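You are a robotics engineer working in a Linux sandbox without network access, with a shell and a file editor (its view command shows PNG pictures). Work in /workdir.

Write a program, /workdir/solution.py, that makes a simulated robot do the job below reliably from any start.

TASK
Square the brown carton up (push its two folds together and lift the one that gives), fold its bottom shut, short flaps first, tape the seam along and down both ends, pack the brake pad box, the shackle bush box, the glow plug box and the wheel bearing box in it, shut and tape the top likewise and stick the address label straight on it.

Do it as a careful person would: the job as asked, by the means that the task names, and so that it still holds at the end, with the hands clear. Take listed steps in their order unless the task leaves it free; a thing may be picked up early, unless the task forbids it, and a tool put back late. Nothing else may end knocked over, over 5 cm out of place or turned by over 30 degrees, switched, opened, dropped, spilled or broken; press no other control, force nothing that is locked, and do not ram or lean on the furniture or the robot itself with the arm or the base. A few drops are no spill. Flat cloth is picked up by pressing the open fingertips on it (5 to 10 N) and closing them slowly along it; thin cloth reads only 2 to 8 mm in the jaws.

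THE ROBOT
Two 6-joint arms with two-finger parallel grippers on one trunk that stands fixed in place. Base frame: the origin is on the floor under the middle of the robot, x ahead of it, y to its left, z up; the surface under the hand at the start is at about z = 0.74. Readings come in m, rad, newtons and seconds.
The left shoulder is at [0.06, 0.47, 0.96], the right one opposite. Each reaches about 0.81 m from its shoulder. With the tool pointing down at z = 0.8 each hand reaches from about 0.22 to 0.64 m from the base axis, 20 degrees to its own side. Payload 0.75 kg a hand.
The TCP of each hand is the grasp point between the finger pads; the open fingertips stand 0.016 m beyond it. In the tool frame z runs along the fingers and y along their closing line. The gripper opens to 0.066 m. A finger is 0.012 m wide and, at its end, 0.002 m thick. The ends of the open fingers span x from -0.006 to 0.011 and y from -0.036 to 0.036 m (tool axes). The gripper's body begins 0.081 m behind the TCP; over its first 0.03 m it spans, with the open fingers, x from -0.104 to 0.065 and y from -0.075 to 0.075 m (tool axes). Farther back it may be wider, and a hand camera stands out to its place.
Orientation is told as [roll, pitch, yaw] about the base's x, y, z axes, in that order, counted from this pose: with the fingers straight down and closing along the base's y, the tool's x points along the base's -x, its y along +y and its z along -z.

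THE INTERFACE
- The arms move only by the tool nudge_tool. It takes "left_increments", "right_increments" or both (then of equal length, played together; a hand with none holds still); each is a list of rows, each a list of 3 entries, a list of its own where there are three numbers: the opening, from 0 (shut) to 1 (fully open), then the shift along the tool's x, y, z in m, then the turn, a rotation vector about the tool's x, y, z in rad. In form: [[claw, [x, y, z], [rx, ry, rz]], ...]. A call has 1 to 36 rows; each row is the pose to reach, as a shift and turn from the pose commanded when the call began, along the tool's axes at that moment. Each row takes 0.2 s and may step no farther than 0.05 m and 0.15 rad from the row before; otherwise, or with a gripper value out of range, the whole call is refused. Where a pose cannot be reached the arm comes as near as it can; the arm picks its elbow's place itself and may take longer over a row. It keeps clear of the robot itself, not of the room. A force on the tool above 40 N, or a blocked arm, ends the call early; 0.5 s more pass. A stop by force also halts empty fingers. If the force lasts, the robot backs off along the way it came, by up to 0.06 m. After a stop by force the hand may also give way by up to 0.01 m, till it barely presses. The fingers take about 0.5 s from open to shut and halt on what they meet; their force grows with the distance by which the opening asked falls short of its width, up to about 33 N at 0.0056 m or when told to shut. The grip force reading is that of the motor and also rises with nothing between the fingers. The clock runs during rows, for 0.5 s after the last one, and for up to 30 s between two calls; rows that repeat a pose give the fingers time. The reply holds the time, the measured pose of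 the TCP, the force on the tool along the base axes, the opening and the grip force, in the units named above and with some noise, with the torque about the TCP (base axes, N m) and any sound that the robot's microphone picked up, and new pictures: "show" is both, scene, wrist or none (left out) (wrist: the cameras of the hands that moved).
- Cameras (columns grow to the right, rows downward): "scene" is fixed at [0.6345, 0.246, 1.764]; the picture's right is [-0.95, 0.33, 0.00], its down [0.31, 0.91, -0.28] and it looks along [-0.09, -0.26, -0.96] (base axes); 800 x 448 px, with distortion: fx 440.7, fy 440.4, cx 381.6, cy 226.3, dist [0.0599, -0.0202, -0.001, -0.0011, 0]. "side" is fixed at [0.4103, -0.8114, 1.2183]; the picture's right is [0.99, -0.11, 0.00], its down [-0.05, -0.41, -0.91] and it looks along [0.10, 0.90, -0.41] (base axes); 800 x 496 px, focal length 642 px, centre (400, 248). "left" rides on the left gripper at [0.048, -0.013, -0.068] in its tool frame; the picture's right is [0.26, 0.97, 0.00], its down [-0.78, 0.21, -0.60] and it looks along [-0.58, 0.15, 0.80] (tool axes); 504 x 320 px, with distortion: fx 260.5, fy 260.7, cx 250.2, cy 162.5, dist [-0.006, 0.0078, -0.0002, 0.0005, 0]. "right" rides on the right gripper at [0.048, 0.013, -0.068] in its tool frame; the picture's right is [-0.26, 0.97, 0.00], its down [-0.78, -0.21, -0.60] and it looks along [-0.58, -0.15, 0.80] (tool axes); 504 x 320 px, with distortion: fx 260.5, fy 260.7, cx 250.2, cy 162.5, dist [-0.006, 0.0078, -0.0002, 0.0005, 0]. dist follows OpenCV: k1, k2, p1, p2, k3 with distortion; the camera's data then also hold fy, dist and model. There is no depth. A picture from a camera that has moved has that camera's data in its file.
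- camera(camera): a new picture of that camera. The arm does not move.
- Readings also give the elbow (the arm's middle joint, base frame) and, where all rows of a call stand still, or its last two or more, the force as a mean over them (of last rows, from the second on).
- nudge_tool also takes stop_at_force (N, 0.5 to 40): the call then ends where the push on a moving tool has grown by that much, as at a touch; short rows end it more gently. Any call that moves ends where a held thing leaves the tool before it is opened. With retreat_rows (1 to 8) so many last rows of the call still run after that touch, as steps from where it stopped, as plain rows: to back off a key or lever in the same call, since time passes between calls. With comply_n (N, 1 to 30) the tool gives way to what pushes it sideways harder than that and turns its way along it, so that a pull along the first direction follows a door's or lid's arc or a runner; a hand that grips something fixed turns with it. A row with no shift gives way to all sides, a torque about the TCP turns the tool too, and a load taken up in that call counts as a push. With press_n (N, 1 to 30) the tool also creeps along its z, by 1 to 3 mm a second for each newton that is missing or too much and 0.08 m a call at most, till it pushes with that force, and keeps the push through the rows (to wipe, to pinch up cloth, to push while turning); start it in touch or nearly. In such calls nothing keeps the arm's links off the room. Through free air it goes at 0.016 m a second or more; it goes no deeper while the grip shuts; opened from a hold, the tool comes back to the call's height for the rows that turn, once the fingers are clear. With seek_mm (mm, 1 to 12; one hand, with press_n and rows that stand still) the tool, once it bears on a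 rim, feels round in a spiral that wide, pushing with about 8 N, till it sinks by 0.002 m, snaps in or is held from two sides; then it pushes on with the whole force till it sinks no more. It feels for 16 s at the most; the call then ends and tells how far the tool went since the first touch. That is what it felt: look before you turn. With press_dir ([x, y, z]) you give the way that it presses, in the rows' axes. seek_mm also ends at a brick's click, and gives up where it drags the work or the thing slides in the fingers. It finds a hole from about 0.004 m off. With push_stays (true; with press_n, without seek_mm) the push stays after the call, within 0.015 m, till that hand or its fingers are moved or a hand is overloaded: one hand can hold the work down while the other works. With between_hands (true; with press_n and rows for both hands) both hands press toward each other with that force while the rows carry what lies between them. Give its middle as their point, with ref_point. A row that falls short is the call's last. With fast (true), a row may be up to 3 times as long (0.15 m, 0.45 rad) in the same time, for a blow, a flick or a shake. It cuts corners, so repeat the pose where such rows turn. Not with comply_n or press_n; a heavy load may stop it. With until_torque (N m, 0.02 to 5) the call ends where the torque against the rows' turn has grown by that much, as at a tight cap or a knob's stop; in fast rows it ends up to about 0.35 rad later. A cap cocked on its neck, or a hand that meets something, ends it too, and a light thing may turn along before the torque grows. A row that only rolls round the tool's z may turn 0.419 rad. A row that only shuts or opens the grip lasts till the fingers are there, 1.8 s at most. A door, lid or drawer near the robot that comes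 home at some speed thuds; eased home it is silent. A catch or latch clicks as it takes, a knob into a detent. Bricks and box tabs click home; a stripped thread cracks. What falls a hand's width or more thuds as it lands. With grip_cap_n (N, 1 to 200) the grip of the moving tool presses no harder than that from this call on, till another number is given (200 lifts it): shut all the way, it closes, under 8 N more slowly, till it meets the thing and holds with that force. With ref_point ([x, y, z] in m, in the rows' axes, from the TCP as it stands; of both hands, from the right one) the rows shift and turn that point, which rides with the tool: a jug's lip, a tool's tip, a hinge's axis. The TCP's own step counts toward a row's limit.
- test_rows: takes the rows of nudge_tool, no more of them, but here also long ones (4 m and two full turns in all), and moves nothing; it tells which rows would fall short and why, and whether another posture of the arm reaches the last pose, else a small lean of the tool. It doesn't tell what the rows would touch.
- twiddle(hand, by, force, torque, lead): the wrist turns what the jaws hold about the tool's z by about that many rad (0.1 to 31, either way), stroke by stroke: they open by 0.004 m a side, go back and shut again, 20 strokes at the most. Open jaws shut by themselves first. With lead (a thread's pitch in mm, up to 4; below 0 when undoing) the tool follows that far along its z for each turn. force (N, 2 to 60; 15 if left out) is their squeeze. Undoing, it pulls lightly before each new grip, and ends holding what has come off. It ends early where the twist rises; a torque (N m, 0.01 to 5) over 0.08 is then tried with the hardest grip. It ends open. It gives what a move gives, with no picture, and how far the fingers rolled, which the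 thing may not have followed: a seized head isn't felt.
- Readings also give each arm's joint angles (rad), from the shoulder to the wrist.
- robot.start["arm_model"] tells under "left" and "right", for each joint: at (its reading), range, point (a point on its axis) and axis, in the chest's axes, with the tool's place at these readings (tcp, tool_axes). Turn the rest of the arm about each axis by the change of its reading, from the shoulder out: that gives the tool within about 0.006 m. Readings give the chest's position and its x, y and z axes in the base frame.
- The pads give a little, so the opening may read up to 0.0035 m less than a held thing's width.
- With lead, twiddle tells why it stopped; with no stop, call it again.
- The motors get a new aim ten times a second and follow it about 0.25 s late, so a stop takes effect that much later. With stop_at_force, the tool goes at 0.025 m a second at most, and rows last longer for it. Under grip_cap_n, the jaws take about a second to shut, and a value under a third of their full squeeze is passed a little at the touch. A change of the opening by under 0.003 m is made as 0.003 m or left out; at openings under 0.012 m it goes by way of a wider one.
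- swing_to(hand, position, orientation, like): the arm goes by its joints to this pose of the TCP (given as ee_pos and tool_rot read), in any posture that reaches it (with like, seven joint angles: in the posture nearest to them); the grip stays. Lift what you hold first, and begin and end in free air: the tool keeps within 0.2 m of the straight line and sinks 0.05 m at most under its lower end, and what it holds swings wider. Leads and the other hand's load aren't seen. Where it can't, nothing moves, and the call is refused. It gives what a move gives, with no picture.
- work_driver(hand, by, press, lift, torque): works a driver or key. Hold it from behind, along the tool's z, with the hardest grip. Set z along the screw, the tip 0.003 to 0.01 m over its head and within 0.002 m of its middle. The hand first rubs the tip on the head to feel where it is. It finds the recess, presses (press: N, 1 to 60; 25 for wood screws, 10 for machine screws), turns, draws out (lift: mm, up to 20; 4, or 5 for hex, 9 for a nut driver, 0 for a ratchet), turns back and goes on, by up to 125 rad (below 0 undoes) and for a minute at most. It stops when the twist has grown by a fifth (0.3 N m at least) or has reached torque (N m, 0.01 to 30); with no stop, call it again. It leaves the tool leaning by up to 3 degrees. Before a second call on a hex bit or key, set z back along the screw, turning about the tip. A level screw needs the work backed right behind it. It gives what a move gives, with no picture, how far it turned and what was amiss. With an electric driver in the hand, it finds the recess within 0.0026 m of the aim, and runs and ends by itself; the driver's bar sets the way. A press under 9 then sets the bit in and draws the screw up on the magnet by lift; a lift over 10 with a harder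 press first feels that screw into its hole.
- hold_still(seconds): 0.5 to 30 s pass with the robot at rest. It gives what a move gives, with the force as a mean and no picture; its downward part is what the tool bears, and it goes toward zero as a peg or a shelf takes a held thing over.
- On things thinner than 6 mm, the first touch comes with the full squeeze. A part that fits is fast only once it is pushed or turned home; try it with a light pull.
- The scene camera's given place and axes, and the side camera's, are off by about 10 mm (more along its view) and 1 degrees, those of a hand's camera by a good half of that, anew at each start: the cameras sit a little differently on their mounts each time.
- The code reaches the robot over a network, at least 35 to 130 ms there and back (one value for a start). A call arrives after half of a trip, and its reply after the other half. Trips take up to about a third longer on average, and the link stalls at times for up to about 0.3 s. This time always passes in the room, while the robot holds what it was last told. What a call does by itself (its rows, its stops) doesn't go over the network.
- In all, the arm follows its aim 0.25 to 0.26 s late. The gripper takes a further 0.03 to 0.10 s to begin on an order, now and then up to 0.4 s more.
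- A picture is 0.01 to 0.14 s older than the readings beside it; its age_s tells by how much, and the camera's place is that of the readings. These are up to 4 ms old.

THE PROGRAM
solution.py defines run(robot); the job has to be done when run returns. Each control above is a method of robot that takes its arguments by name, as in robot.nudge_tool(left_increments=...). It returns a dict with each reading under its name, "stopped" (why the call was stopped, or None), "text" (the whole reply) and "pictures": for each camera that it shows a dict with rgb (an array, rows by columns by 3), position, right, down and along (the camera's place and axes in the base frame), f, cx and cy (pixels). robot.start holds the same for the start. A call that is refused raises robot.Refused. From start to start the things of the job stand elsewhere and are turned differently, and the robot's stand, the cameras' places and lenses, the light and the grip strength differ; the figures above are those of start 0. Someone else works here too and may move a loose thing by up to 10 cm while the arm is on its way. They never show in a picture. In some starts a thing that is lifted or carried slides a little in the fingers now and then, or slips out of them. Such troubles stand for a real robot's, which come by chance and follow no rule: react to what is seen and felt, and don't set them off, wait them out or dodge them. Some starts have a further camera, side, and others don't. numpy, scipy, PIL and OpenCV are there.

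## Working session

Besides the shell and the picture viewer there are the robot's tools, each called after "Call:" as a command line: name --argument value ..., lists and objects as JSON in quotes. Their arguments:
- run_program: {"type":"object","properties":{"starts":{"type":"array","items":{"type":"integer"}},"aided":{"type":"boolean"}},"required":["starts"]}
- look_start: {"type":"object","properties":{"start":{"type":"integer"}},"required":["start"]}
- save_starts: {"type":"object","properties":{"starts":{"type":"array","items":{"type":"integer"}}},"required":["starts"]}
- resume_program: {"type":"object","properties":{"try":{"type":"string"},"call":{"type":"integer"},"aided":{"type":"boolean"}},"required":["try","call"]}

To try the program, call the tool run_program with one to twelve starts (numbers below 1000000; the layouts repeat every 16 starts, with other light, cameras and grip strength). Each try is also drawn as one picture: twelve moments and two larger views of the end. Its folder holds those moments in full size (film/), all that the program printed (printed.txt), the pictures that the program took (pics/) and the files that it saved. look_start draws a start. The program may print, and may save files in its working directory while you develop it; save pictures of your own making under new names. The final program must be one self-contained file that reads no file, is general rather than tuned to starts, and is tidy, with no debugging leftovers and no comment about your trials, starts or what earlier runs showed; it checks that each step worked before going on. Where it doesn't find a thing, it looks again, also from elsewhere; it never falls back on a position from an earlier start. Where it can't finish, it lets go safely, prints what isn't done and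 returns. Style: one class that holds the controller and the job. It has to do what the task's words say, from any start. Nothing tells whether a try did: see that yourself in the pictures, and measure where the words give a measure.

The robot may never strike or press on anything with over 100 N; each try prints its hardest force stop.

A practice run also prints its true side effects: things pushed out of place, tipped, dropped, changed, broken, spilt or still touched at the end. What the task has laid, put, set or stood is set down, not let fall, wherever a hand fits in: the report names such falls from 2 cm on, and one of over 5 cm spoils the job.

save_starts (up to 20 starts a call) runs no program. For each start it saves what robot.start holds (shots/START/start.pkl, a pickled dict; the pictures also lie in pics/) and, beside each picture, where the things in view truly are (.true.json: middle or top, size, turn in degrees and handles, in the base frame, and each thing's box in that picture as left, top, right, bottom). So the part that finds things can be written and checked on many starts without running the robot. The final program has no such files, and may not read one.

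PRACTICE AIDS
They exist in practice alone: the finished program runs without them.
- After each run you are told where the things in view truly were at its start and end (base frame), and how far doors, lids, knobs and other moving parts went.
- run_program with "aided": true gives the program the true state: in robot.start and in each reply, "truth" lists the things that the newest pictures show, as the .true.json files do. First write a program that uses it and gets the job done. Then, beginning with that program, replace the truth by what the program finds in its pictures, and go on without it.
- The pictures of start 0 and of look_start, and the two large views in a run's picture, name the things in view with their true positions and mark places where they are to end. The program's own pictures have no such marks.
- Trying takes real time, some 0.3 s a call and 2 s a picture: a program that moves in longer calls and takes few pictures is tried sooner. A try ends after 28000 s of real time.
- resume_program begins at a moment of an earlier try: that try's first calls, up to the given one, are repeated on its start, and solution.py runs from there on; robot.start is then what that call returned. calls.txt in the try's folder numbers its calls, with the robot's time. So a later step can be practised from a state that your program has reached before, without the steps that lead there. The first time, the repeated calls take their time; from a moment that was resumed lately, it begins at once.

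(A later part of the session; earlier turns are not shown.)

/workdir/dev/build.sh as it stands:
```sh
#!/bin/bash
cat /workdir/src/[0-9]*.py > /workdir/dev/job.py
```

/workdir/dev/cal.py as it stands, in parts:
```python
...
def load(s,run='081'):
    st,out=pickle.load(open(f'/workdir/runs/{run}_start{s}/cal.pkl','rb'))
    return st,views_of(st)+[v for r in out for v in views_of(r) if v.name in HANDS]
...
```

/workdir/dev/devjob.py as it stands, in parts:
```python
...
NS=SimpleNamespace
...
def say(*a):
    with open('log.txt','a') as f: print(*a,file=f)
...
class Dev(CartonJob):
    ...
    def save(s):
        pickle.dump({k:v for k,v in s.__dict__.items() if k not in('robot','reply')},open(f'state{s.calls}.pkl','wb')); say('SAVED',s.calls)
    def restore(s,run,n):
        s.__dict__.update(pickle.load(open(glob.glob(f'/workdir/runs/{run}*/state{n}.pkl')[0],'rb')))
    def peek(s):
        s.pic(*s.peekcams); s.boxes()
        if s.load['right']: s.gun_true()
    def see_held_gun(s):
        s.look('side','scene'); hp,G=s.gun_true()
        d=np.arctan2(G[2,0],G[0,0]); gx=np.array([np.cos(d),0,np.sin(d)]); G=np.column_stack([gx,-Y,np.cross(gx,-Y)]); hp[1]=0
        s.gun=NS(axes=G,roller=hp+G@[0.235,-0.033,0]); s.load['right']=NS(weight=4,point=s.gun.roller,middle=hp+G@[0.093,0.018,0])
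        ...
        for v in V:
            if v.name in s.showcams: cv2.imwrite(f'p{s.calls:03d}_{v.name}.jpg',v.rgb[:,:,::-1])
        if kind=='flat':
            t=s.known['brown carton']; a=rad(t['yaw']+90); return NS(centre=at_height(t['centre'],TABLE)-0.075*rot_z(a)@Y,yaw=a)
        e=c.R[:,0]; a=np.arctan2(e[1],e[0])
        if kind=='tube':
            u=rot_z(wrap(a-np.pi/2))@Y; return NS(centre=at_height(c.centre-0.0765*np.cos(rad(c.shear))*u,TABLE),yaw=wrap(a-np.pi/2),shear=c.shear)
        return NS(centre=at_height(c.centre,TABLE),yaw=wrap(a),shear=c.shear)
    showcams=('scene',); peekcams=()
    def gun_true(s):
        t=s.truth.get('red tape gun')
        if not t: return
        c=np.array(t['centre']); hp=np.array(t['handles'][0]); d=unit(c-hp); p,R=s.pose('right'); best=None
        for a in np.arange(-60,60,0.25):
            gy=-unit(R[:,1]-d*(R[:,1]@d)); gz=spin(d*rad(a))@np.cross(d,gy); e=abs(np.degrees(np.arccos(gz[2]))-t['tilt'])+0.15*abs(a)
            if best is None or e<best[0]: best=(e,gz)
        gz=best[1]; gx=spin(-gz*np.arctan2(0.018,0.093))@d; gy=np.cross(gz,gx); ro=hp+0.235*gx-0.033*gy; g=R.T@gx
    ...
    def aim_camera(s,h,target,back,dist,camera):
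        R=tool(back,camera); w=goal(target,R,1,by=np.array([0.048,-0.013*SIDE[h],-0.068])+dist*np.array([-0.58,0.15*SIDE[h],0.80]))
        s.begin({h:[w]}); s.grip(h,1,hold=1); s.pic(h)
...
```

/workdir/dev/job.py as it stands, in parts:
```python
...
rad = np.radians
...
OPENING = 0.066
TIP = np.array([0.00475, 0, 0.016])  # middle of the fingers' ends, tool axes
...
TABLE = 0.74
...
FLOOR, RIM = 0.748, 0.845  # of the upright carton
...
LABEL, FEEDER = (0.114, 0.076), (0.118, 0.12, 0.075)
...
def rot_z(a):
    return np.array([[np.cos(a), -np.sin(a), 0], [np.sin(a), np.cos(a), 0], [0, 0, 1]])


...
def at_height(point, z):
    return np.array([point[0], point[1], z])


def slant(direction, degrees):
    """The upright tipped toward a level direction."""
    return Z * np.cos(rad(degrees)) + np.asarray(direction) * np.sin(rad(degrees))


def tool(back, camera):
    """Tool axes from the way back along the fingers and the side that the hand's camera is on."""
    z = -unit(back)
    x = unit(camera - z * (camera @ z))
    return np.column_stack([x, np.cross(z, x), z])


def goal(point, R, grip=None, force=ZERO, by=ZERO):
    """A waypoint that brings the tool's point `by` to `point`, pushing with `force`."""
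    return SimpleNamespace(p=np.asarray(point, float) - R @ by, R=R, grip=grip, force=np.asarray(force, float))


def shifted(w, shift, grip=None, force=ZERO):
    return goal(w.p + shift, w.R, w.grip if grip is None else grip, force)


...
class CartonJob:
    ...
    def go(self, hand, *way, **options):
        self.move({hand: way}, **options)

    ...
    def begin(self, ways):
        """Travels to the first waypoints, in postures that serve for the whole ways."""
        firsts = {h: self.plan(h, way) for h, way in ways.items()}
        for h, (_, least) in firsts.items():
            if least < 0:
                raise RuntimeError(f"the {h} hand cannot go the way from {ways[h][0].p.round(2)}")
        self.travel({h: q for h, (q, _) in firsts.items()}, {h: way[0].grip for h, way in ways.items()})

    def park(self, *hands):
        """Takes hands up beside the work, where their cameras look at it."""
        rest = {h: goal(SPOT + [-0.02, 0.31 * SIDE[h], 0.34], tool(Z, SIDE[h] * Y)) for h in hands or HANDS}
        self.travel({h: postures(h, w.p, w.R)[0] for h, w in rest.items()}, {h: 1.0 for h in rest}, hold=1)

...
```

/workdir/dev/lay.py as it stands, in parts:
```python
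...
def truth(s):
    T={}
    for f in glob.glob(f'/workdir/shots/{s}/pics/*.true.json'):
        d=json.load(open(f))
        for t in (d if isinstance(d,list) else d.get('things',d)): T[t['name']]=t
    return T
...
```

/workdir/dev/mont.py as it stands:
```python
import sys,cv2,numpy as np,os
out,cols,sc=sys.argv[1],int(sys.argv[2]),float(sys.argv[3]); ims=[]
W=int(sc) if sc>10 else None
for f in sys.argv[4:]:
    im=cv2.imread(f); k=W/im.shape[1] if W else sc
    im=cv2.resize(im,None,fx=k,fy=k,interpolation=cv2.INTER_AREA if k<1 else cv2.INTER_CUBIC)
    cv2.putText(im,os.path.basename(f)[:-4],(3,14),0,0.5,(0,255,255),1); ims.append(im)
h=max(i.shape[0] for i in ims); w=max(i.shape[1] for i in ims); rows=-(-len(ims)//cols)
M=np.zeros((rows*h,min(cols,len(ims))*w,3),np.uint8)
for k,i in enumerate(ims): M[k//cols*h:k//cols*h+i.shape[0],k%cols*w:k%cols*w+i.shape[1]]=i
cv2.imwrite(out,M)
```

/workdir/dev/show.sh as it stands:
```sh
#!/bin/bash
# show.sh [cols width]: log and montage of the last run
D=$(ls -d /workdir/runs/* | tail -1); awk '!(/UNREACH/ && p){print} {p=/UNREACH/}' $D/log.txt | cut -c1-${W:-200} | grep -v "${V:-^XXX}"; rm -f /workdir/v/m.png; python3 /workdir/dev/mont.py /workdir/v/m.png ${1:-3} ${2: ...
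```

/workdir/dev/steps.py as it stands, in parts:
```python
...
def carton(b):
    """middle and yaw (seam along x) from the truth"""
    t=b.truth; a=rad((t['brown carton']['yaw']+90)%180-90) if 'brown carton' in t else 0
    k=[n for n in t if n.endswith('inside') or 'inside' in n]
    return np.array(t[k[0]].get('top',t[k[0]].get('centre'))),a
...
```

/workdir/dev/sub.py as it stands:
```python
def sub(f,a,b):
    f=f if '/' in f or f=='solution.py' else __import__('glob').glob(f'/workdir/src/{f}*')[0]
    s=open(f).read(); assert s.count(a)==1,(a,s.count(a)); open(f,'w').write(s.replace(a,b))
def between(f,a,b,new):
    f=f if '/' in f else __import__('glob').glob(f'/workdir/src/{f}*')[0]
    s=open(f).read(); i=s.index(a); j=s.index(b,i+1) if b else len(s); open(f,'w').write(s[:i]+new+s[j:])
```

View /workdir/v/m.png

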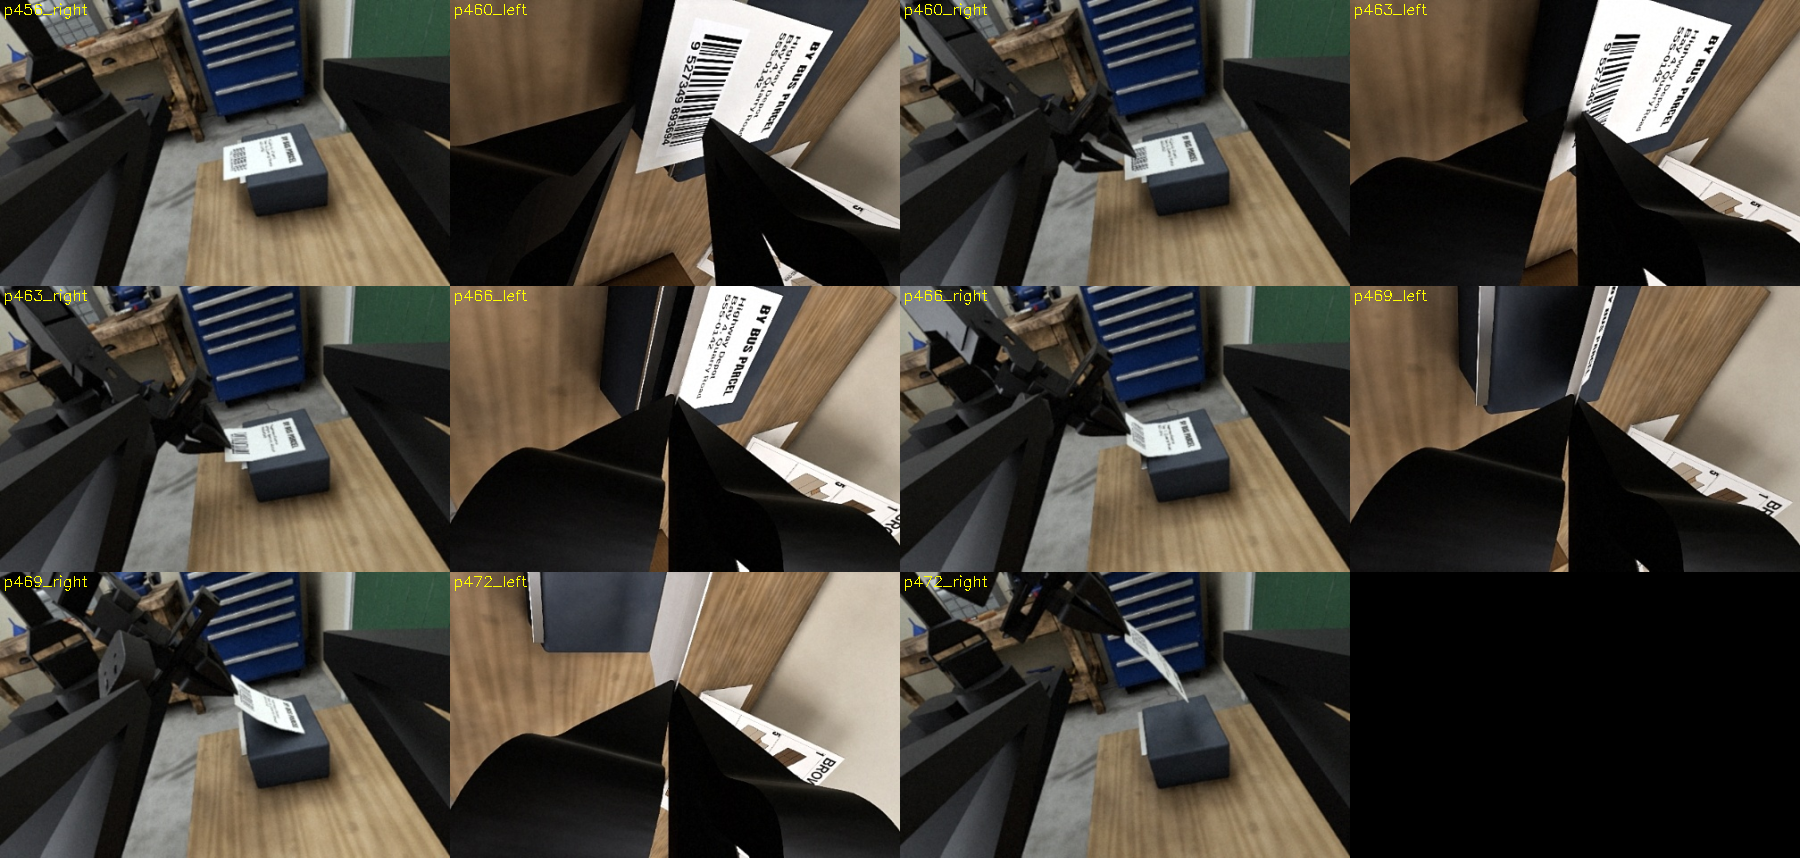

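```bash
cd /workdir; cat > src/80_label.py <<'E'

    # ---- Labelling

    def pinching(self, point, along, pitch, grip):
        """The waypoint that points the left hand along the label and down, one finger above the other."""
        return goal(point, tool(slant(-along, 90 - pitch), np.cross(Z, along)), grip, by=TIP)

    def take_label(self, label, pitch):
        along = rot_z(label.yaw) @ X
        pinch = self.pinching(label.centre - (LABEL[0] / 2 - 0.011) * along + 0.002 * Z, along, pitch, 0.45)
        way = [shifted(pinch, 0.1 * Z - 0.015 * along), shifted(pinch, 0.006 * Z - 0.015 * along), pinch]
        self.begin({"left": way})
        self.go("left", *way, step=0.015, hold=1)
        self.go("left", shifted(pinch, 0.003 * Z, 0.2), shifted(pinch, 0.006 * Z, 0), hold=3)
        self.go("left", shifted(pinch, 0.03 * Z + 0.01 * along, 0), shifted(pinch, 0.07 * Z + 0.03 * along, 0),
                shifted(pinch, 0.16 * Z + 0.04 * along, 0), step=0.008)
        self.peek()

    def stick_label(self, carton):
        e, n, _ = rot_z(carton.yaw).T
        middle = at_height(carton.centre, RIM + 0.001) + 0.036 * n
        far, free = middle + LABEL[0] / 2 * e, LABEL[0] - 0.011

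        def held(chord, pitch, lift=0.0, grip=0, back=0.0):
            return self.pinching(far + free * slant(-e, 90 - chord) + lift * Z - back * e, e, pitch, grip)

        def wiping(along, height=0.0, force=0, aside=0.0):
            return goal(middle + along * e + aside * n + height * Z, tool(slant(-n, 20), -e), 0, -force * Z, TIP)

        self.begin({"left": [held(45, 32, 0.05), held(3, 32)]})
        self.go("left", held(45, 32, 0.015), hold=1)
        self.peek()
        self.go("left", held(45, 32), held(25, 32), step=0.006, hold=1)
        self.peek()
        self.go("left", held(6, 32), step=0.006, hold=1)
        self.peek()
        self.begin({"right": [wiping(0.04, 0.08), wiping(0.04), wiping(-0.05)]})
        self.go("right", wiping(0.045, 0.01), wiping(0.045, 0, 6), wiping(0.0, 0, 6), step=0.01, hold=1)
        self.peek()
        self.go("left", held(6, 32, 0, 0.25), hold=2)
        self.peek()
        self.go("left", held(6, 32, 0.004, 0.25, 0.03), step=0.006, hold=1)
        self.peek()
        self.go("left", held(6, 32, 0.08, 0.25, 0.04))
        self.go("right", wiping(-0.052, 0, 6), step=0.01, hold=1)
        self.go("right", wiping(-0.052, 0.08))
        self.peek()
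E
python3 - <<'E'
import sys; sys.path.insert(0,'dev')
from sub import *
sub('dev/devjob.py',"        if s.load['right']: s.gun_true()\n","        if s.load['right']: s.gun_true()\n        t=s.truth.get('address label')\n        if t and s.showlabel: say('      label',t['centre'],t['yaw'],t['tilt'],t['foot_top_z'])\n")
sub('dev/devjob.py',"showcams=('scene',);","showlabel=False; showcams=('scene',);")
E
cat > solution.py <<'E'
import sys; sys.path.insert(0,'/workdir/dev')
from devjob import *
def run(robot):
    j=Dev(robot); j.restore('100',452); j.peekcams=('side','right'); j.showlabel=True
    L=NS(centre=np.array([0.394,0.317,0.815]),yaw=0.)
    j.take_label(L,55); j.save()
    c=NS(centre=np.array([0.405,-0.129,TABLE]),yaw=rad(-14.2))
    j.aim_camera('right',np.array([0.40,-0.09,0.86]),slant(-Y,60),0.26,Z)
    j.stick_label(c); j.park(); j.aim_camera('right',np.array([0.40,-0.09,0.86]),slant(-Y,30),0.2,Z); j.peek()
E
bash dev/build.sh; python3 dev/dry.py
```

```text
dry ok 59
```

Call:
resume_program --try "103_start12" --call 452 --aided true

```text
start 12: the program ran to its end; ended at 939 s after 42 calls; force stops 0; side effects: none; picture: runs/104_start12/film.png
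truly, at the start (base frame, m): brown carton middle [0.455, -0.025, 0.742], turned -90.0 degrees; brake pad box middle [0.33, 0.177, 0.759], turned -94.0 degrees; brown carton inside top [0.41, -0.025, 0.818], turned -90.0 degrees; shackle bush box middle [0.678, 0.224, 0.76], turned 68.0 degrees; glow plug box middle [0.415, 0.177, 0.752], turned -91.0 degrees; wheel bearing box middle [0.542, 0.268, 0.751], turned 94.0 degrees; address label middle [0.39, 0.317, 0.815], turned -90.0 degrees; brown carton front bottom flap middle [0.366, -0.025, 0.742], turned to 0.0 degrees (shut 90.0, open 0.0); brown carton left bottom flap middle [0.37, 0.01, 0.748], turned to 0.0 degrees (shut 90.0, open 0.0); brown carton back bottom flap middle [0.366, -0.175, 0.751], turned to 0.0 degrees (shut 90.0, open 0.0); brown carton left wall middle [0.455, 0.01, 0.748], turned to 2.0 degrees (shut 90.0, open 0.0); brown carton back wall middle [0.455, -0.175, 0.751], turned to 178.0 degrees (shut 90.0, open 0.0); brown carton right bottom flap middle [0.37, -0.21, 0.744], turned to -0.0 degrees (shut 90.0, open 0.0); brown carton right wall middle [0.455, -0.21, 0.744], turned to 2.0 degrees (shut 90.0, open 0.0); brown carton left top flap middle [0.54, 0.01, 0.748], turned to 0.0 degrees (shut 90.0, open 0.0); brown carton front top flap middle [0.544, -0.025, 0.742], turned to 0.0 degrees (shut 90.0, open 0.0)
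truly, at the end (base frame, m): brown carton middle [0.363, -0.196, 0.792], turned 170.0 degrees; address label middle [0.406, 0.316, 0.816], turned -91.0 degrees; brown carton back top flap middle [0.38, -0.082, 0.843], turned to 90.3 degrees (shut 90.0, open 0.0); brown carton left top flap middle [0.447, -0.134, 0.839], turned to 90.0 degrees (shut 90.0, open 0.0); brown carton front top flap middle [0.37, -0.159, 0.843], turned to 90.2 degrees (shut 90.0, open 0.0); brown carton right top flap middle [0.303, -0.107, 0.839], turned to 90.0 degrees (shut 90.0, open 0.0); brown carton back wall middle [0.387, -0.044, 0.792], turned to 91.3 degrees (shut 90.0, open 0.0); brown carton left wall middle [0.485, -0.14, 0.792], turned to 88.7 degrees (shut 90.0, open 0.0); brown carton right wall middle [0.265, -0.101, 0.792], turned to 88.7 degrees (shut 90.0, open 0.0); brown carton front bottom flap middle [0.37, -0.159, 0.742], turned to 90.0 degrees (shut 90.0, open 0.0); label feeder middle [0.417, 0.317, 0.777], turned -90.0 degrees; red tape gun middle [0.467, -0.39, 0.769], turned -4.0 degrees; leaflet middle [0.774, -0.075, 0.873], turned -90.0 degrees
truly, parts that move: brown carton front bottom flap turns from 90 (shut) to 0 (open) degrees: 0 at the start, 0 to 90 on the way, 90 at the end; brown carton left bottom flap turns from 90 (shut) to 0 (open) degrees: 0 at the start, 0 to 0 on the way, 0 at the end; brown carton back bottom flap turns from 90 (shut) to 0 (open) degrees: 0 at the start, 0 to 0 on the way, 0 at the end; brown carton left wall turns from 90 (shut) to 0 (open) degrees: 2 at the start, 2 to 88.7 on the way, 88.7 at the end; brown carton back wall turns from 90 (shut) to 0 (open) degrees: 178 at the start, 91.3 to 178 on the way, 91.3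 at the end; brown carton right bottom flap turns from 90 (shut) to 0 (open) degrees: -0 at the start, -0 to -0 on the way, -0 at the end; brown carton right wall turns from 90 (shut) to 0 (open) degrees: 2 at the start, 2 to 88.7 on the way, 88.7 at the end; brown carton left top flap turns from 90 (shut) to 0 (open) degrees: 0 at the start, 0 to 90 on the way, 90 at the end
```

```bash
cd /workdir; V="carton" W=170 bash dev/show.sh 5 380
```

```text
453 t878 take_label l:[0.323,0.309,0.929] e[-1,-3,-1] F[4,-2,0] o0.030
454 t881 take_label l:[0.337,0.308,0.832] e[-2,-5,2] F[-3,2,2] o0.030
455 t882 take_label l:[0.338,0.308,0.838] e[-1,-4,2] F[0,-1,-4] o0.000
456 t887 take_label l:[0.376,0.31,0.99] e[-2,-2,0] F[0,-1,-4] o0.000
      label [0.406, 0.316, 0.816] -91.0 1 [0.815, 0.816]
SAVED 458
460 t895 aim_camera r:[0.426,-0.161,1.016] e[0,-1,-3] F[0,-1,2] o0.066
461 t896 aim_camera r:[0.426,-0.161,1.016] e[0,-1,-3] F[-1,-1,1] o0.066
463 t899 stick_label l:[0.383,-0.094,0.979] e[-1,-2,2] F[-2,9,0] o0.000
464 t900 stick_label l:[0.383,-0.095,0.944] e[-1,-3,2] F[0,-2,2] o0.000
      label [0.406, 0.316, 0.816] -91.0 1 [0.815, 0.816]
467 t903 stick_label l:[0.368,-0.089,0.898] e[4,-2,0] F[1,-2,2] o0.000
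      label [0.406, 0.316, 0.816] -91.0 1 [0.815, 0.816]
470 t906 stick_label l:[0.358,-0.088,0.865] e[2,-3,0] F[0,-1,3] o0.000
      label [0.406, 0.316, 0.816] -91.0 1 [0.815, 0.816]
473 t910 stick_label r:[0.457,-0.11,0.941] e[1,1,0] F[-6,-4,0] o0.000
474 t914 stick_label r:[0.426,-0.11,0.86] e[9,-9,-1] F[7,3,3] o0.000
      label [0.406, 0.316, 0.816] -91.0 1 [0.815, 0.816]
477 t916 stick_label l:[0.357,-0.087,0.862] e[2,-3,-3] F[0,0,3] o0.016
      label [0.406, 0.316, 0.816] -91.0 1 [0.815, 0.816]
480 t918 stick_label l:[0.329,-0.079,0.869] e[3,-2,0] F[2,-7,-3] o0.016
      label [0.406, 0.316, 0.816] -91.0 1 [0.815, 0.816]
483 t920 stick_label l:[0.319,-0.077,0.948] e[2,-3,3] F[0,-1,-3] o0.016
484 t922 stick_label r:[0.375,-0.095,0.86] e[9,-7,-1] F[6,2,3] o0.000
485 t923 stick_label r:[0.366,-0.097,0.915] e[0,-9,-26] F[1,-5,-18] o0.000
      label [0.406, 0.316, 0.816] -91.0 1 [0.815, 0.816]
488 t929 park l:[0.364,0.172,1.083] e[-1,-3,3] F[0,-1,-2] o0.066 r:[0.366,-0.444,1.08] e[1,1,0] F[5,0,2] o0.066
490 t938 aim_camera r:[0.416,-0.075,0.973] e[-1,2,-1] F[-5,-4,-2] o0.066
491 t938 aim_camera r:[0.417,-0.075,0.973] e[0,3,0] F[-5,-4,-2] o0.066
      label [0.406, 0.316, 0.816] -91.0 1 [0.815, 0.816]
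```

View /workdir/v/m.png

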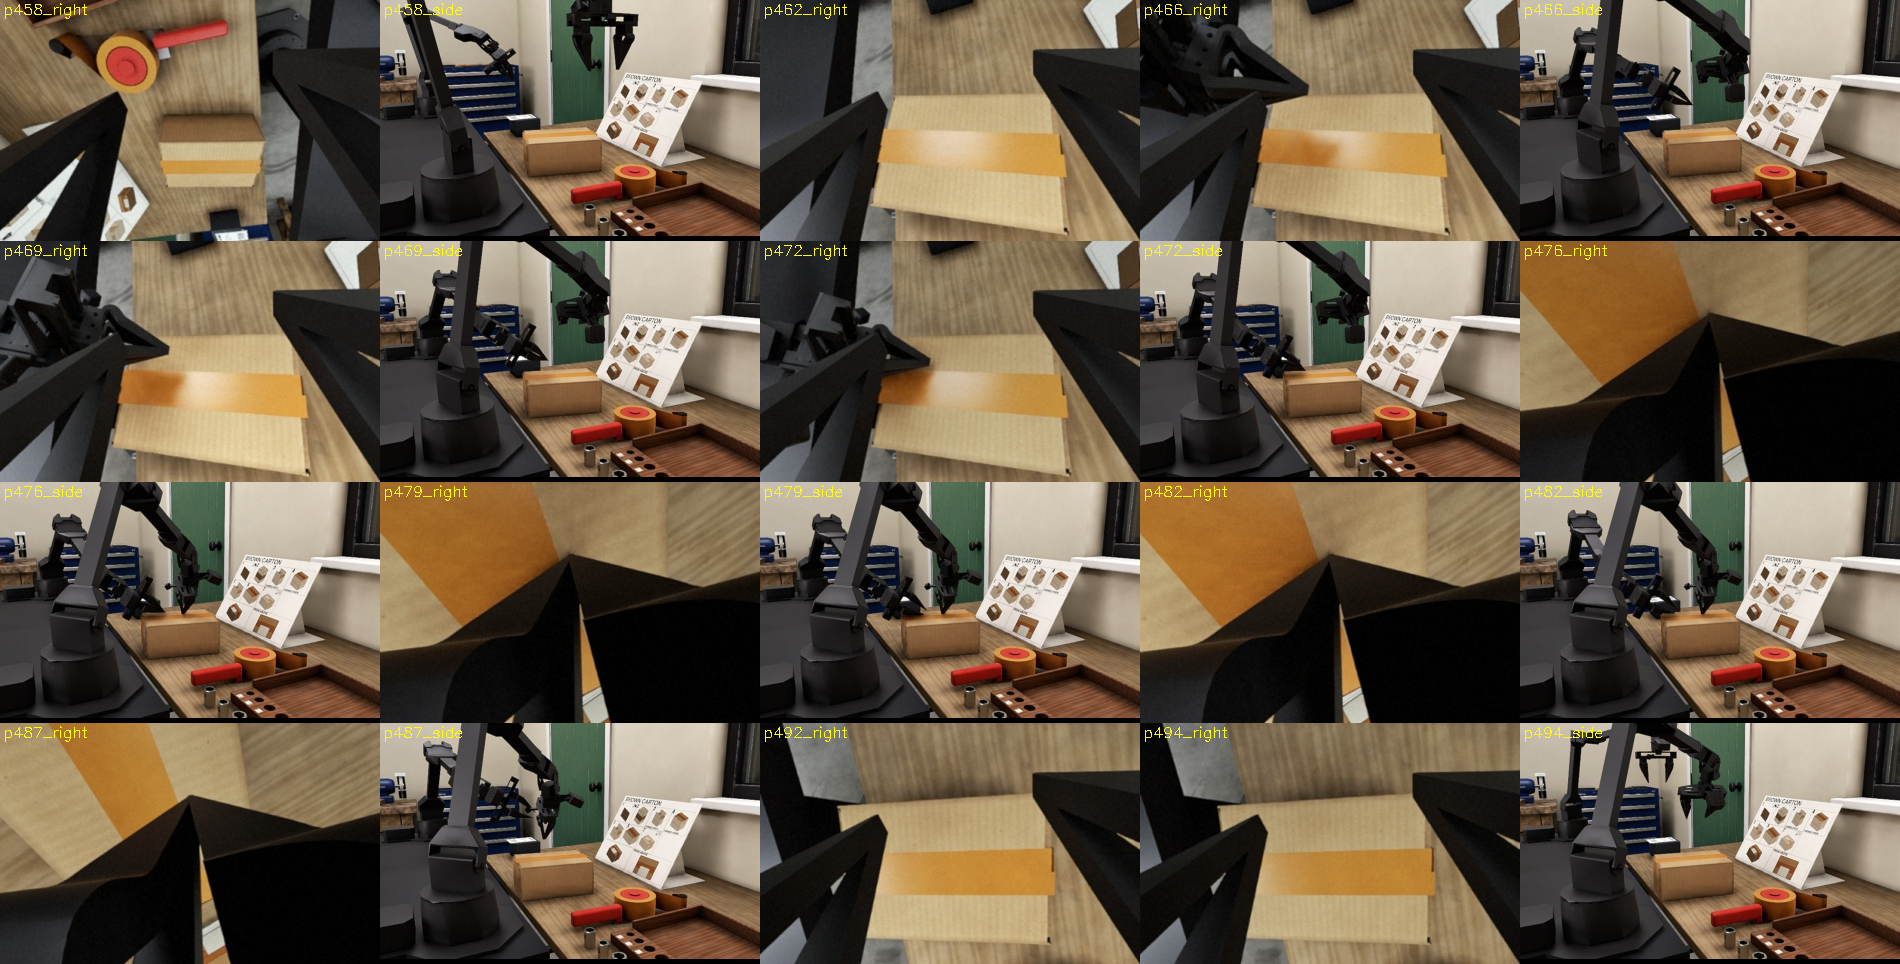

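```bash
cd /workdir; python3 - <<'E'
import sys; sys.path.insert(0,'dev')
from sub import *
between('80','    def take_label','    def stick_label','''    def take_label(self, label, pitch):
        """Lifts the overhanging end with the lower finger, shuts the upper one on it and peels the label off."""
        along = rot_z(label.yaw) @ X

        def lower_tip(inward, height, grip):
            point = label.centre + (inward - LABEL[0] / 2) * along + height * Z
            return self.pinching(point + grip * OPENING / 2 * slant(along, pitch), along, pitch, grip)

        way = [lower_tip(-0.008, 0.09, 0.7), lower_tip(-0.008, 0, 0.7), lower_tip(-0.004, -0.016, 0.7), lower_tip(0.013, -0.016, 0.7)]
        self.begin({"left": way})
        self.go("left", *way, step=0.012, hold=1)
        self.peek()
        self.go("left", lower_tip(0.013, -0.002, 0.7), step=0.004, hold=1)
        self.peek()
        self.go("left", *[lower_tip(0.013, 0.002 - 0.005 * grip, grip) for grip in np.linspace(0.6, 0, 7)], hold=2)
        self.peek()
        self.go("left", lower_tip(0.02, 0.03, 0), lower_tip(0.04, 0.07, 0), lower_tip(0.05, 0.16, 0), step=0.008)
        self.peek()

''')
E
cat > solution.py <<'E'
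import sys; sys.path.insert(0,'/workdir/dev')
from devjob import *
def run(robot):
    j=Dev(robot); j.restore('100',452); j.peekcams=('left','right'); j.showlabel=True
    L=NS(centre=np.array([0.394,0.317,0.815]),yaw=0.)
    j.aim_camera('right',np.array([0.35,0.317,0.85]),slant(-Y,88),0.34,Z)
    j.take_label(L,55); j.save()
E
bash dev/build.sh; python3 dev/dry.py
```

```text
dry ok 24
```

Call:
resume_program --try "104_start12" --call 452 --aided true

```text
start 12: the program ran to its end; ended at 901 s after 17 calls; force stops 0; side effects: parcel label is still touched; picture: runs/105_start12/film.png
truly, at the start (base frame, m): brown carton middle [0.455, -0.025, 0.742], turned -90.0 degrees; brake pad box middle [0.33, 0.177, 0.759], turned -94.0 degrees; brown carton inside top [0.41, -0.025, 0.818], turned -90.0 degrees; shackle bush box middle [0.678, 0.224, 0.76], turned 68.0 degrees; glow plug box middle [0.415, 0.177, 0.752], turned -91.0 degrees; wheel bearing box middle [0.542, 0.268, 0.751], turned 94.0 degrees; address label middle [0.39, 0.317, 0.815], turned -90.0 degrees; brown carton front bottom flap middle [0.366, -0.025, 0.742], turned to 0.0 degrees (shut 90.0, open 0.0); brown carton left bottom flap middle [0.37, 0.01, 0.748], turned to 0.0 degrees (shut 90.0, open 0.0); brown carton back bottom flap middle [0.366, -0.175, 0.751], turned to 0.0 degrees (shut 90.0, open 0.0); brown carton left wall middle [0.455, 0.01, 0.748], turned to 2.0 degrees (shut 90.0, open 0.0); brown carton back wall middle [0.455, -0.175, 0.751], turned to 178.0 degrees (shut 90.0, open 0.0); brown carton right bottom flap middle [0.37, -0.21, 0.744], turned to -0.0 degrees (shut 90.0, open 0.0); brown carton right wall middle [0.455, -0.21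, 0.744], turned to 2.0 degrees (shut 90.0, open 0.0); brown carton left top flap middle [0.54, 0.01, 0.748], turned to 0.0 degrees (shut 90.0, open 0.0); brown carton front top flap middle [0.544, -0.025, 0.742], turned to 0.0 degrees (shut 90.0, open 0.0)
truly, at the end (base frame, m): brown carton middle [0.384, -0.204, 0.792], turned 166.0 degrees; address label middle [0.398, 0.316, 0.939], turned -90.0 degrees; label feeder middle [0.416, 0.317, 0.777], turned -90.0 degrees; brown carton back top flap middle [0.409, -0.091, 0.843], turned to 90.3 degrees (shut 90.0, open 0.0); brown carton back wall middle [0.418, -0.054, 0.792], turned to 91.3 degrees (shut 90.0, open 0.0); brown carton right top flap middle [0.33, -0.11, 0.839], turned to 90.0 degrees (shut 90.0, open 0.0); brown carton right wall middle [0.293, -0.102, 0.792], turned to 88.7 degrees (shut 90.0, open 0.0); brown carton left top flap middle [0.472, -0.148, 0.839], turned to 90.0 degrees (shut 90.0, open 0.0); brown carton front top flap middle [0.393, -0.167, 0.843], turned to 90.2 degrees (shut 90.0, open 0.0); brown carton left wall middle [0.51, -0.157, 0.792], turned to 88.7 degrees (shut 90.0, open 0.0); brown carton front bottom flap middle [0.393, -0.167, 0.742], turned to 90.0 degrees (shut 90.0, open 0.0)
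truly, parts that move: brown carton front bottom flap turns from 90 (shut) to 0 (open) degrees: 0 at the start, 0 to 90 on the way, 90 at the end; brown carton left bottom flap turns from 90 (shut) to 0 (open) degrees: 0 at the start, 0 to 0 on the way, 0 at the end; brown carton back bottom flap turns from 90 (shut) to 0 (open) degrees: 0 at the start, 0 to 90 on the way, 90 at the end; brown carton left wall turns from 90 (shut) to 0 (open) degrees: 2 at the start, 2 to 88.7 on the way, 88.7 at the end; brown carton back wall turns from 90 (shut) to 0 (open) degrees: 178 at the start, 91.3 to 178 on the way, 91.3 at the end; brown carton right bottom flap turns from 90 (shut) to 0 (open) degrees: -0 at the start, -0 to -0 on the way, -0 at the end; brown carton right wall turns from 90 (shut) to 0 (open) degrees: 2 at the start, 2 to 88.7 on the way, 88.7 at the end; brown carton left top flap turns from 90 (shut) to 0 (open) degrees: 0 at the start, 0 to 90 on the way, 90 at the end
```

```bash
cd /workdir; V="carton" W=170 bash dev/show.sh 4 450
```

```text
454 t883 aim_camera r:[0.387,0.12,1.004] e[-1,2,-2] F[-5,-6,2] o0.066
455 t884 aim_camera r:[0.388,0.121,1.005] e[0,2,-2] F[-4,-6,2] o0.066
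457 t887 take_label l:[0.337,0.311,0.932] e[-2,-1,1] F[4,-2,0] o0.046
458 t891 take_label l:[0.359,0.308,0.827] e[-1,-4,2] F[-2,2,1] o0.046
      label [0.39, 0.317, 0.815] -90.0 0 [0.814, 0.816]
461 t892 take_label l:[0.359,0.31,0.841] e[0,-2,1] F[-1,0,-4] o0.046
      label [0.391, 0.317, 0.821] -90.0 0 [0.815, 0.827]
464 t895 take_label l:[0.351,0.31,0.842] e[11,-2,12] F[9,1,11] o0.001
      label [0.395, 0.317, 0.829] -90.0 0 [0.815, 0.842]
467 t900 take_label l:[0.376,0.309,0.989] e[-2,-3,0] F[-1,0,-4] o0.000
      label [0.398, 0.317, 0.939] -90.0 63 [0.889, 0.989]
SAVED 469
```

View /workdir/v/m.png

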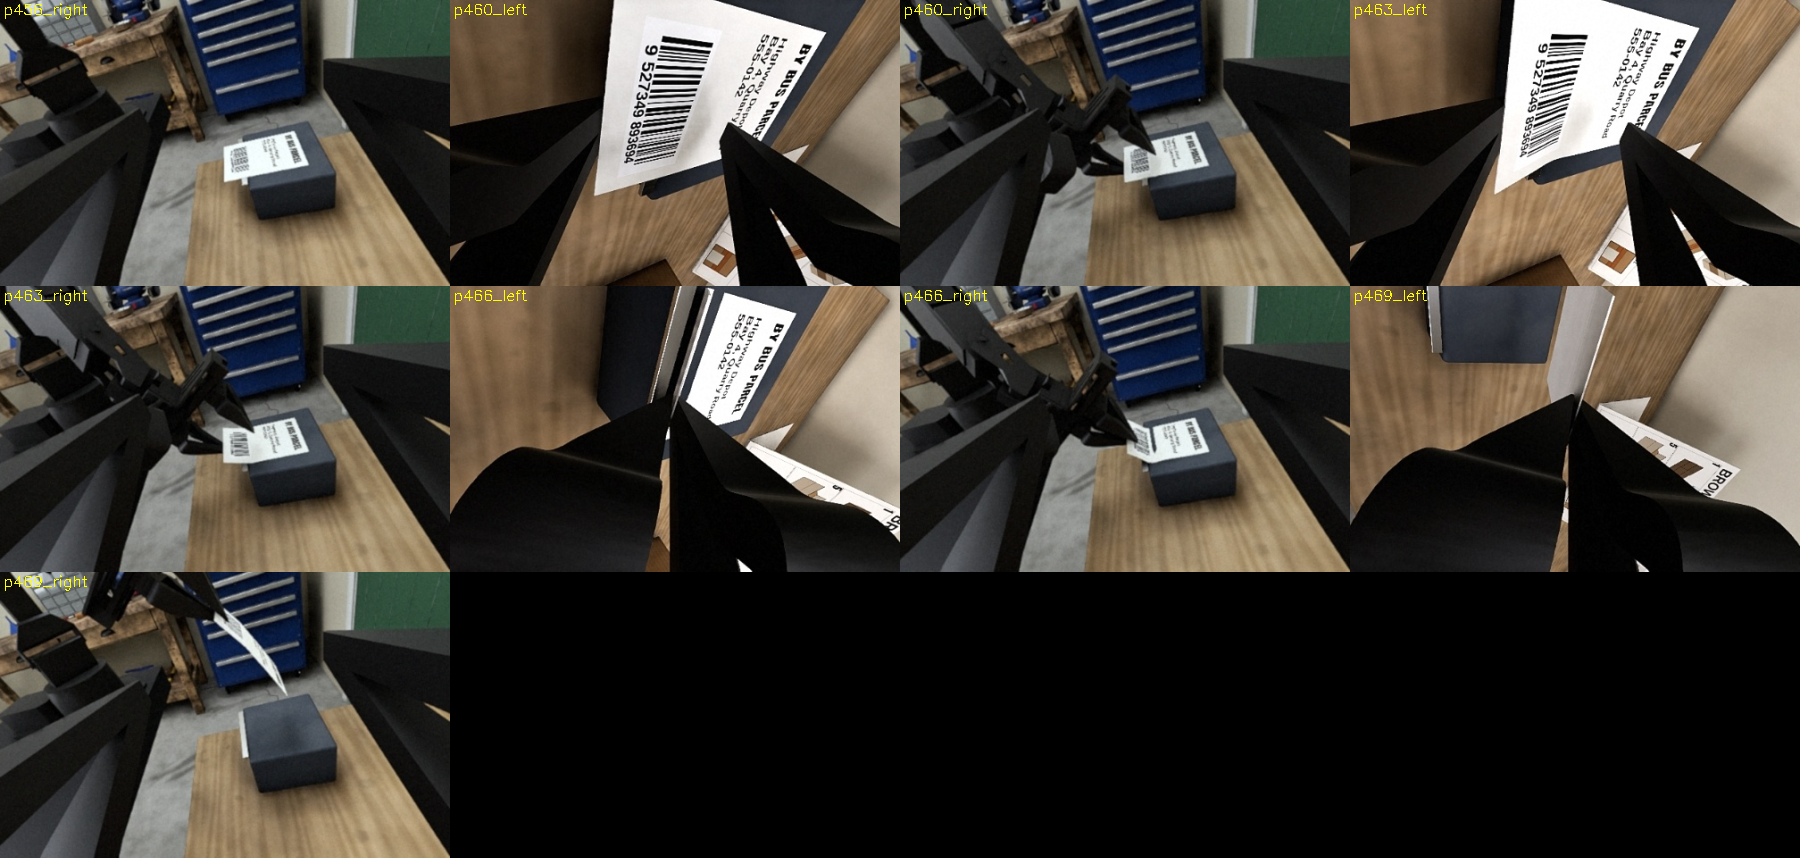

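```bash
cd /workdir; python3 - <<'E'
import sys; sys.path.insert(0,'dev')
from sub import *
sub('80','lower_tip(0.013, -0.002, 0.7), step','lower_tip(0.013, 0.001, 0.7), step')
sub('80','lower_tip(0.013, 0.002 - 0.005 * grip, grip) for grip in np.linspace(0.6, 0, 7)','lower_tip(0.014, 0.008 - 0.01 * grip, grip) for grip in np.linspace(0.65, 0, 12)')
sub('80','LABEL[0] - 0.011','LABEL[0] - 0.015')
between('80','        self.begin({"right": [wiping',None,'''        self.begin({"right": [wiping(0.04, 0.08), wiping(0.04), wiping(-0.05)]})
        self.go("right", wiping(0.045, 0.01), wiping(0.045, 0, 6), wiping(0.045, 0.01), wiping(0.02, 0.01), wiping(0.02, 0, 6),
                wiping(0.02, 0.01), wiping(-0.005, 0.01), wiping(-0.005, 0, 6), step=0.01, hold=1)
        self.peek()
        self.go("left", held(6, 32, 0, 0.25), hold=2)
        self.peek()
        self.go("left", held(6, 32, 0.004, 0.25, 0.03), step=0.006, hold=1)
        self.peek()
        self.go("left", held(6, 32, 0.08, 0.25, 0.04))
        self.go("right", wiping(-0.005, 0.015), wiping(-0.025, 0.015), wiping(-0.025, 0, 6), wiping(-0.025, 0.015), wiping(-0.047, 0.015), wiping(-0.047, 0, 6), step=0.01, hold=1)
        self.go("right", wiping(-0.047, 0.08),hold=1)
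        self.peek()
''')
E
cat > solution.py <<'E'
import sys; sys.path.insert(0,'/workdir/dev')
from devjob import *
def run(robot):
    j=Dev(robot); j.restore('105',469); j.peekcams=('side','right'); j.showlabel=True
    c=NS(centre=np.array([0.405,-0.129,TABLE]),yaw=rad(-14.2))
    j.aim_camera('right',np.array([0.42,-0.09,0.86]),slant(-Y,70),0.24,Z)
    j.stick_label(c); j.park(); j.aim_camera('right',np.array([0.40,-0.09,0.86]),slant(-Y,50),0.17,Z); j.peek()
E
bash dev/build.sh; python3 dev/dry.py
```

```text
dry ok 42
```

Call:
resume_program --try "105_start12" --call 469 --aided true

```text
start 12: the program ran to its end; ended at 948 s after 35 calls; force stops 0; side effects: none; picture: runs/106_start12/film.png
truly, at the start (base frame, m): brown carton middle [0.455, -0.025, 0.742], turned -90.0 degrees; brake pad box middle [0.33, 0.177, 0.759], turned -94.0 degrees; brown carton inside top [0.41, -0.025, 0.818], turned -90.0 degrees; shackle bush box middle [0.678, 0.224, 0.76], turned 68.0 degrees; glow plug box middle [0.415, 0.177, 0.752], turned -91.0 degrees; wheel bearing box middle [0.542, 0.268, 0.751], turned 94.0 degrees; address label middle [0.39, 0.317, 0.815], turned -90.0 degrees; brown carton front bottom flap middle [0.366, -0.025, 0.742], turned to 0.0 degrees (shut 90.0, open 0.0); brown carton left bottom flap middle [0.37, 0.01, 0.748], turned to 0.0 degrees (shut 90.0, open 0.0); brown carton back bottom flap middle [0.366, -0.175, 0.751], turned to 0.0 degrees (shut 90.0, open 0.0); brown carton left wall middle [0.455, 0.01, 0.748], turned to 2.0 degrees (shut 90.0, open 0.0); brown carton back wall middle [0.455, -0.175, 0.751], turned to 178.0 degrees (shut 90.0, open 0.0); brown carton right bottom flap middle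 [0.37, -0.21, 0.744], turned to -0.0 degrees (shut 90.0, open 0.0); brown carton right wall middle [0.455, -0.21, 0.744], turned to 2.0 degrees (shut 90.0, open 0.0); brown carton left top flap middle [0.54, 0.01, 0.748], turned to 0.0 degrees (shut 90.0, open 0.0); brown carton front top flap middle [0.544, -0.025, 0.742], turned to 0.0 degrees (shut 90.0, open 0.0)
truly, at the end (base frame, m): brown carton middle [0.384, -0.204, 0.792], turned 166.0 degrees; address label middle [0.41, -0.093, 0.845], turned -104.0 degrees; brown carton back top flap middle [0.409, -0.091, 0.843], turned to 90.3 degrees (shut 90.0, open 0.0); brown carton front top flap middle [0.393, -0.167, 0.843], turned to 90.2 degrees (shut 90.0, open 0.0); brown carton left top flap middle [0.472, -0.148, 0.839], turned to 90.0 degrees (shut 90.0, open 0.0); brown carton right top flap middle [0.33, -0.11, 0.839], turned to 90.0 degrees (shut 90.0, open 0.0); brown carton back wall middle [0.418, -0.054, 0.792], turned to 91.3 degrees (shut 90.0, open 0.0); brown carton left wall middle [0.509, -0.156, 0.792], turned to 88.7 degrees (shut 90.0, open 0.0); brown carton right wall middle [0.293, -0.101, 0.792], turned to 88.7 degrees (shut 90.0, open 0.0); brown carton front bottom flap middle [0.393, -0.167, 0.742], turned to 90.0 degrees (shut 90.0, open 0.0); red tape gun middle [0.467, -0.39, 0.769], turned -4.0 degrees; label feeder middle [0.416, 0.317, 0.777], turned -90.0 degrees; leaflet middle [0.774, -0.075, 0.873], turned -90.0 degrees; seventeen millimetre socket middle [0.317, -0.479, 0.76], turned -90.0 degrees
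truly, parts that move: brown carton front bottom flap turns from 90 (shut) to 0 (open) degrees: 0 at the start, 0 to 90 on the way, 90 at the end; brown carton left bottom flap turns from 90 (shut) to 0 (open) degrees: 0 at the start, 0 to 0 on the way, 0 at the end; brown carton back bottom flap turns from 90 (shut) to 0 (open) degrees: 0 at the start, 0 to 0 on the way, 0 at the end; brown carton left wall turns from 90 (shut) to 0 (open) degrees: 2 at the start, 2 to 88.7 on the way, 88.7 at the end; brown carton back wall turns from 90 (shut) to 0 (open) degrees: 178 at the start, 91.3 to 178 on the way, 91.3 at the end; brown carton right bottom flap turns from 90 (shut) to 0 (open) degrees: -0 at the start, -0 to -0 on the way, -0 at the end; brown carton right wall turns from 90 (shut) to 0 (open) degrees: 2 at the start, 2 to 88.7 on the way, 88.7 at the end; brown carton left top flap turns from 90 (shut) to 0 (open) degrees: 0 at the start, 0 to 90 on the way, 90 at the end
```

```bash
cd /workdir; V="carton" W=170 bash dev/show.sh 5 380
```

```text
470 t903 aim_camera r:[0.446,-0.177,0.987] e[3,-2,-2] F[6,1,-2] o0.066
471 t904 aim_camera r:[0.443,-0.178,0.986] e[0,-2,-2] F[5,2,-2] o0.066
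473 t908 stick_label l:[0.384,-0.096,0.977] e[-2,-4,3] F[-2,10,-1] o0.000
474 t909 stick_label l:[0.385,-0.097,0.94] e[-2,-5,0] F[0,-2,2] o0.000
      label [0.423, -0.1, 0.902] -105.0 44 [0.865, 0.94]
477 t912 stick_label l:[0.371,-0.09,0.896] e[3,-2,0] F[2,-1,2] o0.000
      label [0.416, -0.095, 0.87] -104.0 28 [0.844, 0.896]
480 t914 stick_label l:[0.363,-0.088,0.867] e[4,-3,2] F[1,-1,2] o0.000
      label [0.412, -0.094, 0.856] -104.0 0 [0.844, 0.867]
483 t917 stick_label r:[0.456,-0.109,0.942] e[0,1,1] F[-6,-5,-1] o0.000
484 t923 stick_label r:[0.409,-0.103,0.86] e[-3,-3,-1] F[-1,-2,12] o0.000
      label [0.412, -0.094, 0.855] -104.0 0 [0.845, 0.865]
487 t925 stick_label l:[0.363,-0.087,0.862] e[4,-2,-3] F[1,-4,1] o0.016
      label [0.41, -0.093, 0.849] -104.0 0 [0.844, 0.854]
490 t927 stick_label l:[0.333,-0.08,0.87] e[3,-2,1] F[3,-10,-3] o0.016
      label [0.41, -0.093, 0.847] -104.0 0 [0.844, 0.85]
493 t928 stick_label l:[0.323,-0.079,0.947] e[3,-4,2] F[1,-1,-3] o0.016
494 t932 stick_label r:[0.379,-0.096,0.86] e[7,-7,-1] F[2,-4,11] o0.000
495 t933 stick_label r:[0.373,-0.102,0.913] e[2,-13,-28] F[4,0,-21] o0.000
      label [0.41, -0.093, 0.845] -104.0 0 [0.845, 0.845]
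498 t939 park l:[0.364,0.17,1.084] e[-1,-5,4] F[4,-4,2] o0.066 r:[0.365,-0.446,1.079] e[0,-1,-1] F[6,2,2] o0.066
500 t947 aim_camera r:[0.412,-0.111,0.941] e[-1,-1,-1] F[0,0,2] o0.066
501 t948 aim_camera r:[0.412,-0.11,0.941] e[-1,-1,-2] F[-1,-2,2] o0.066
      label [0.41, -0.093, 0.845] -104.0 0 [0.845, 0.845]
```

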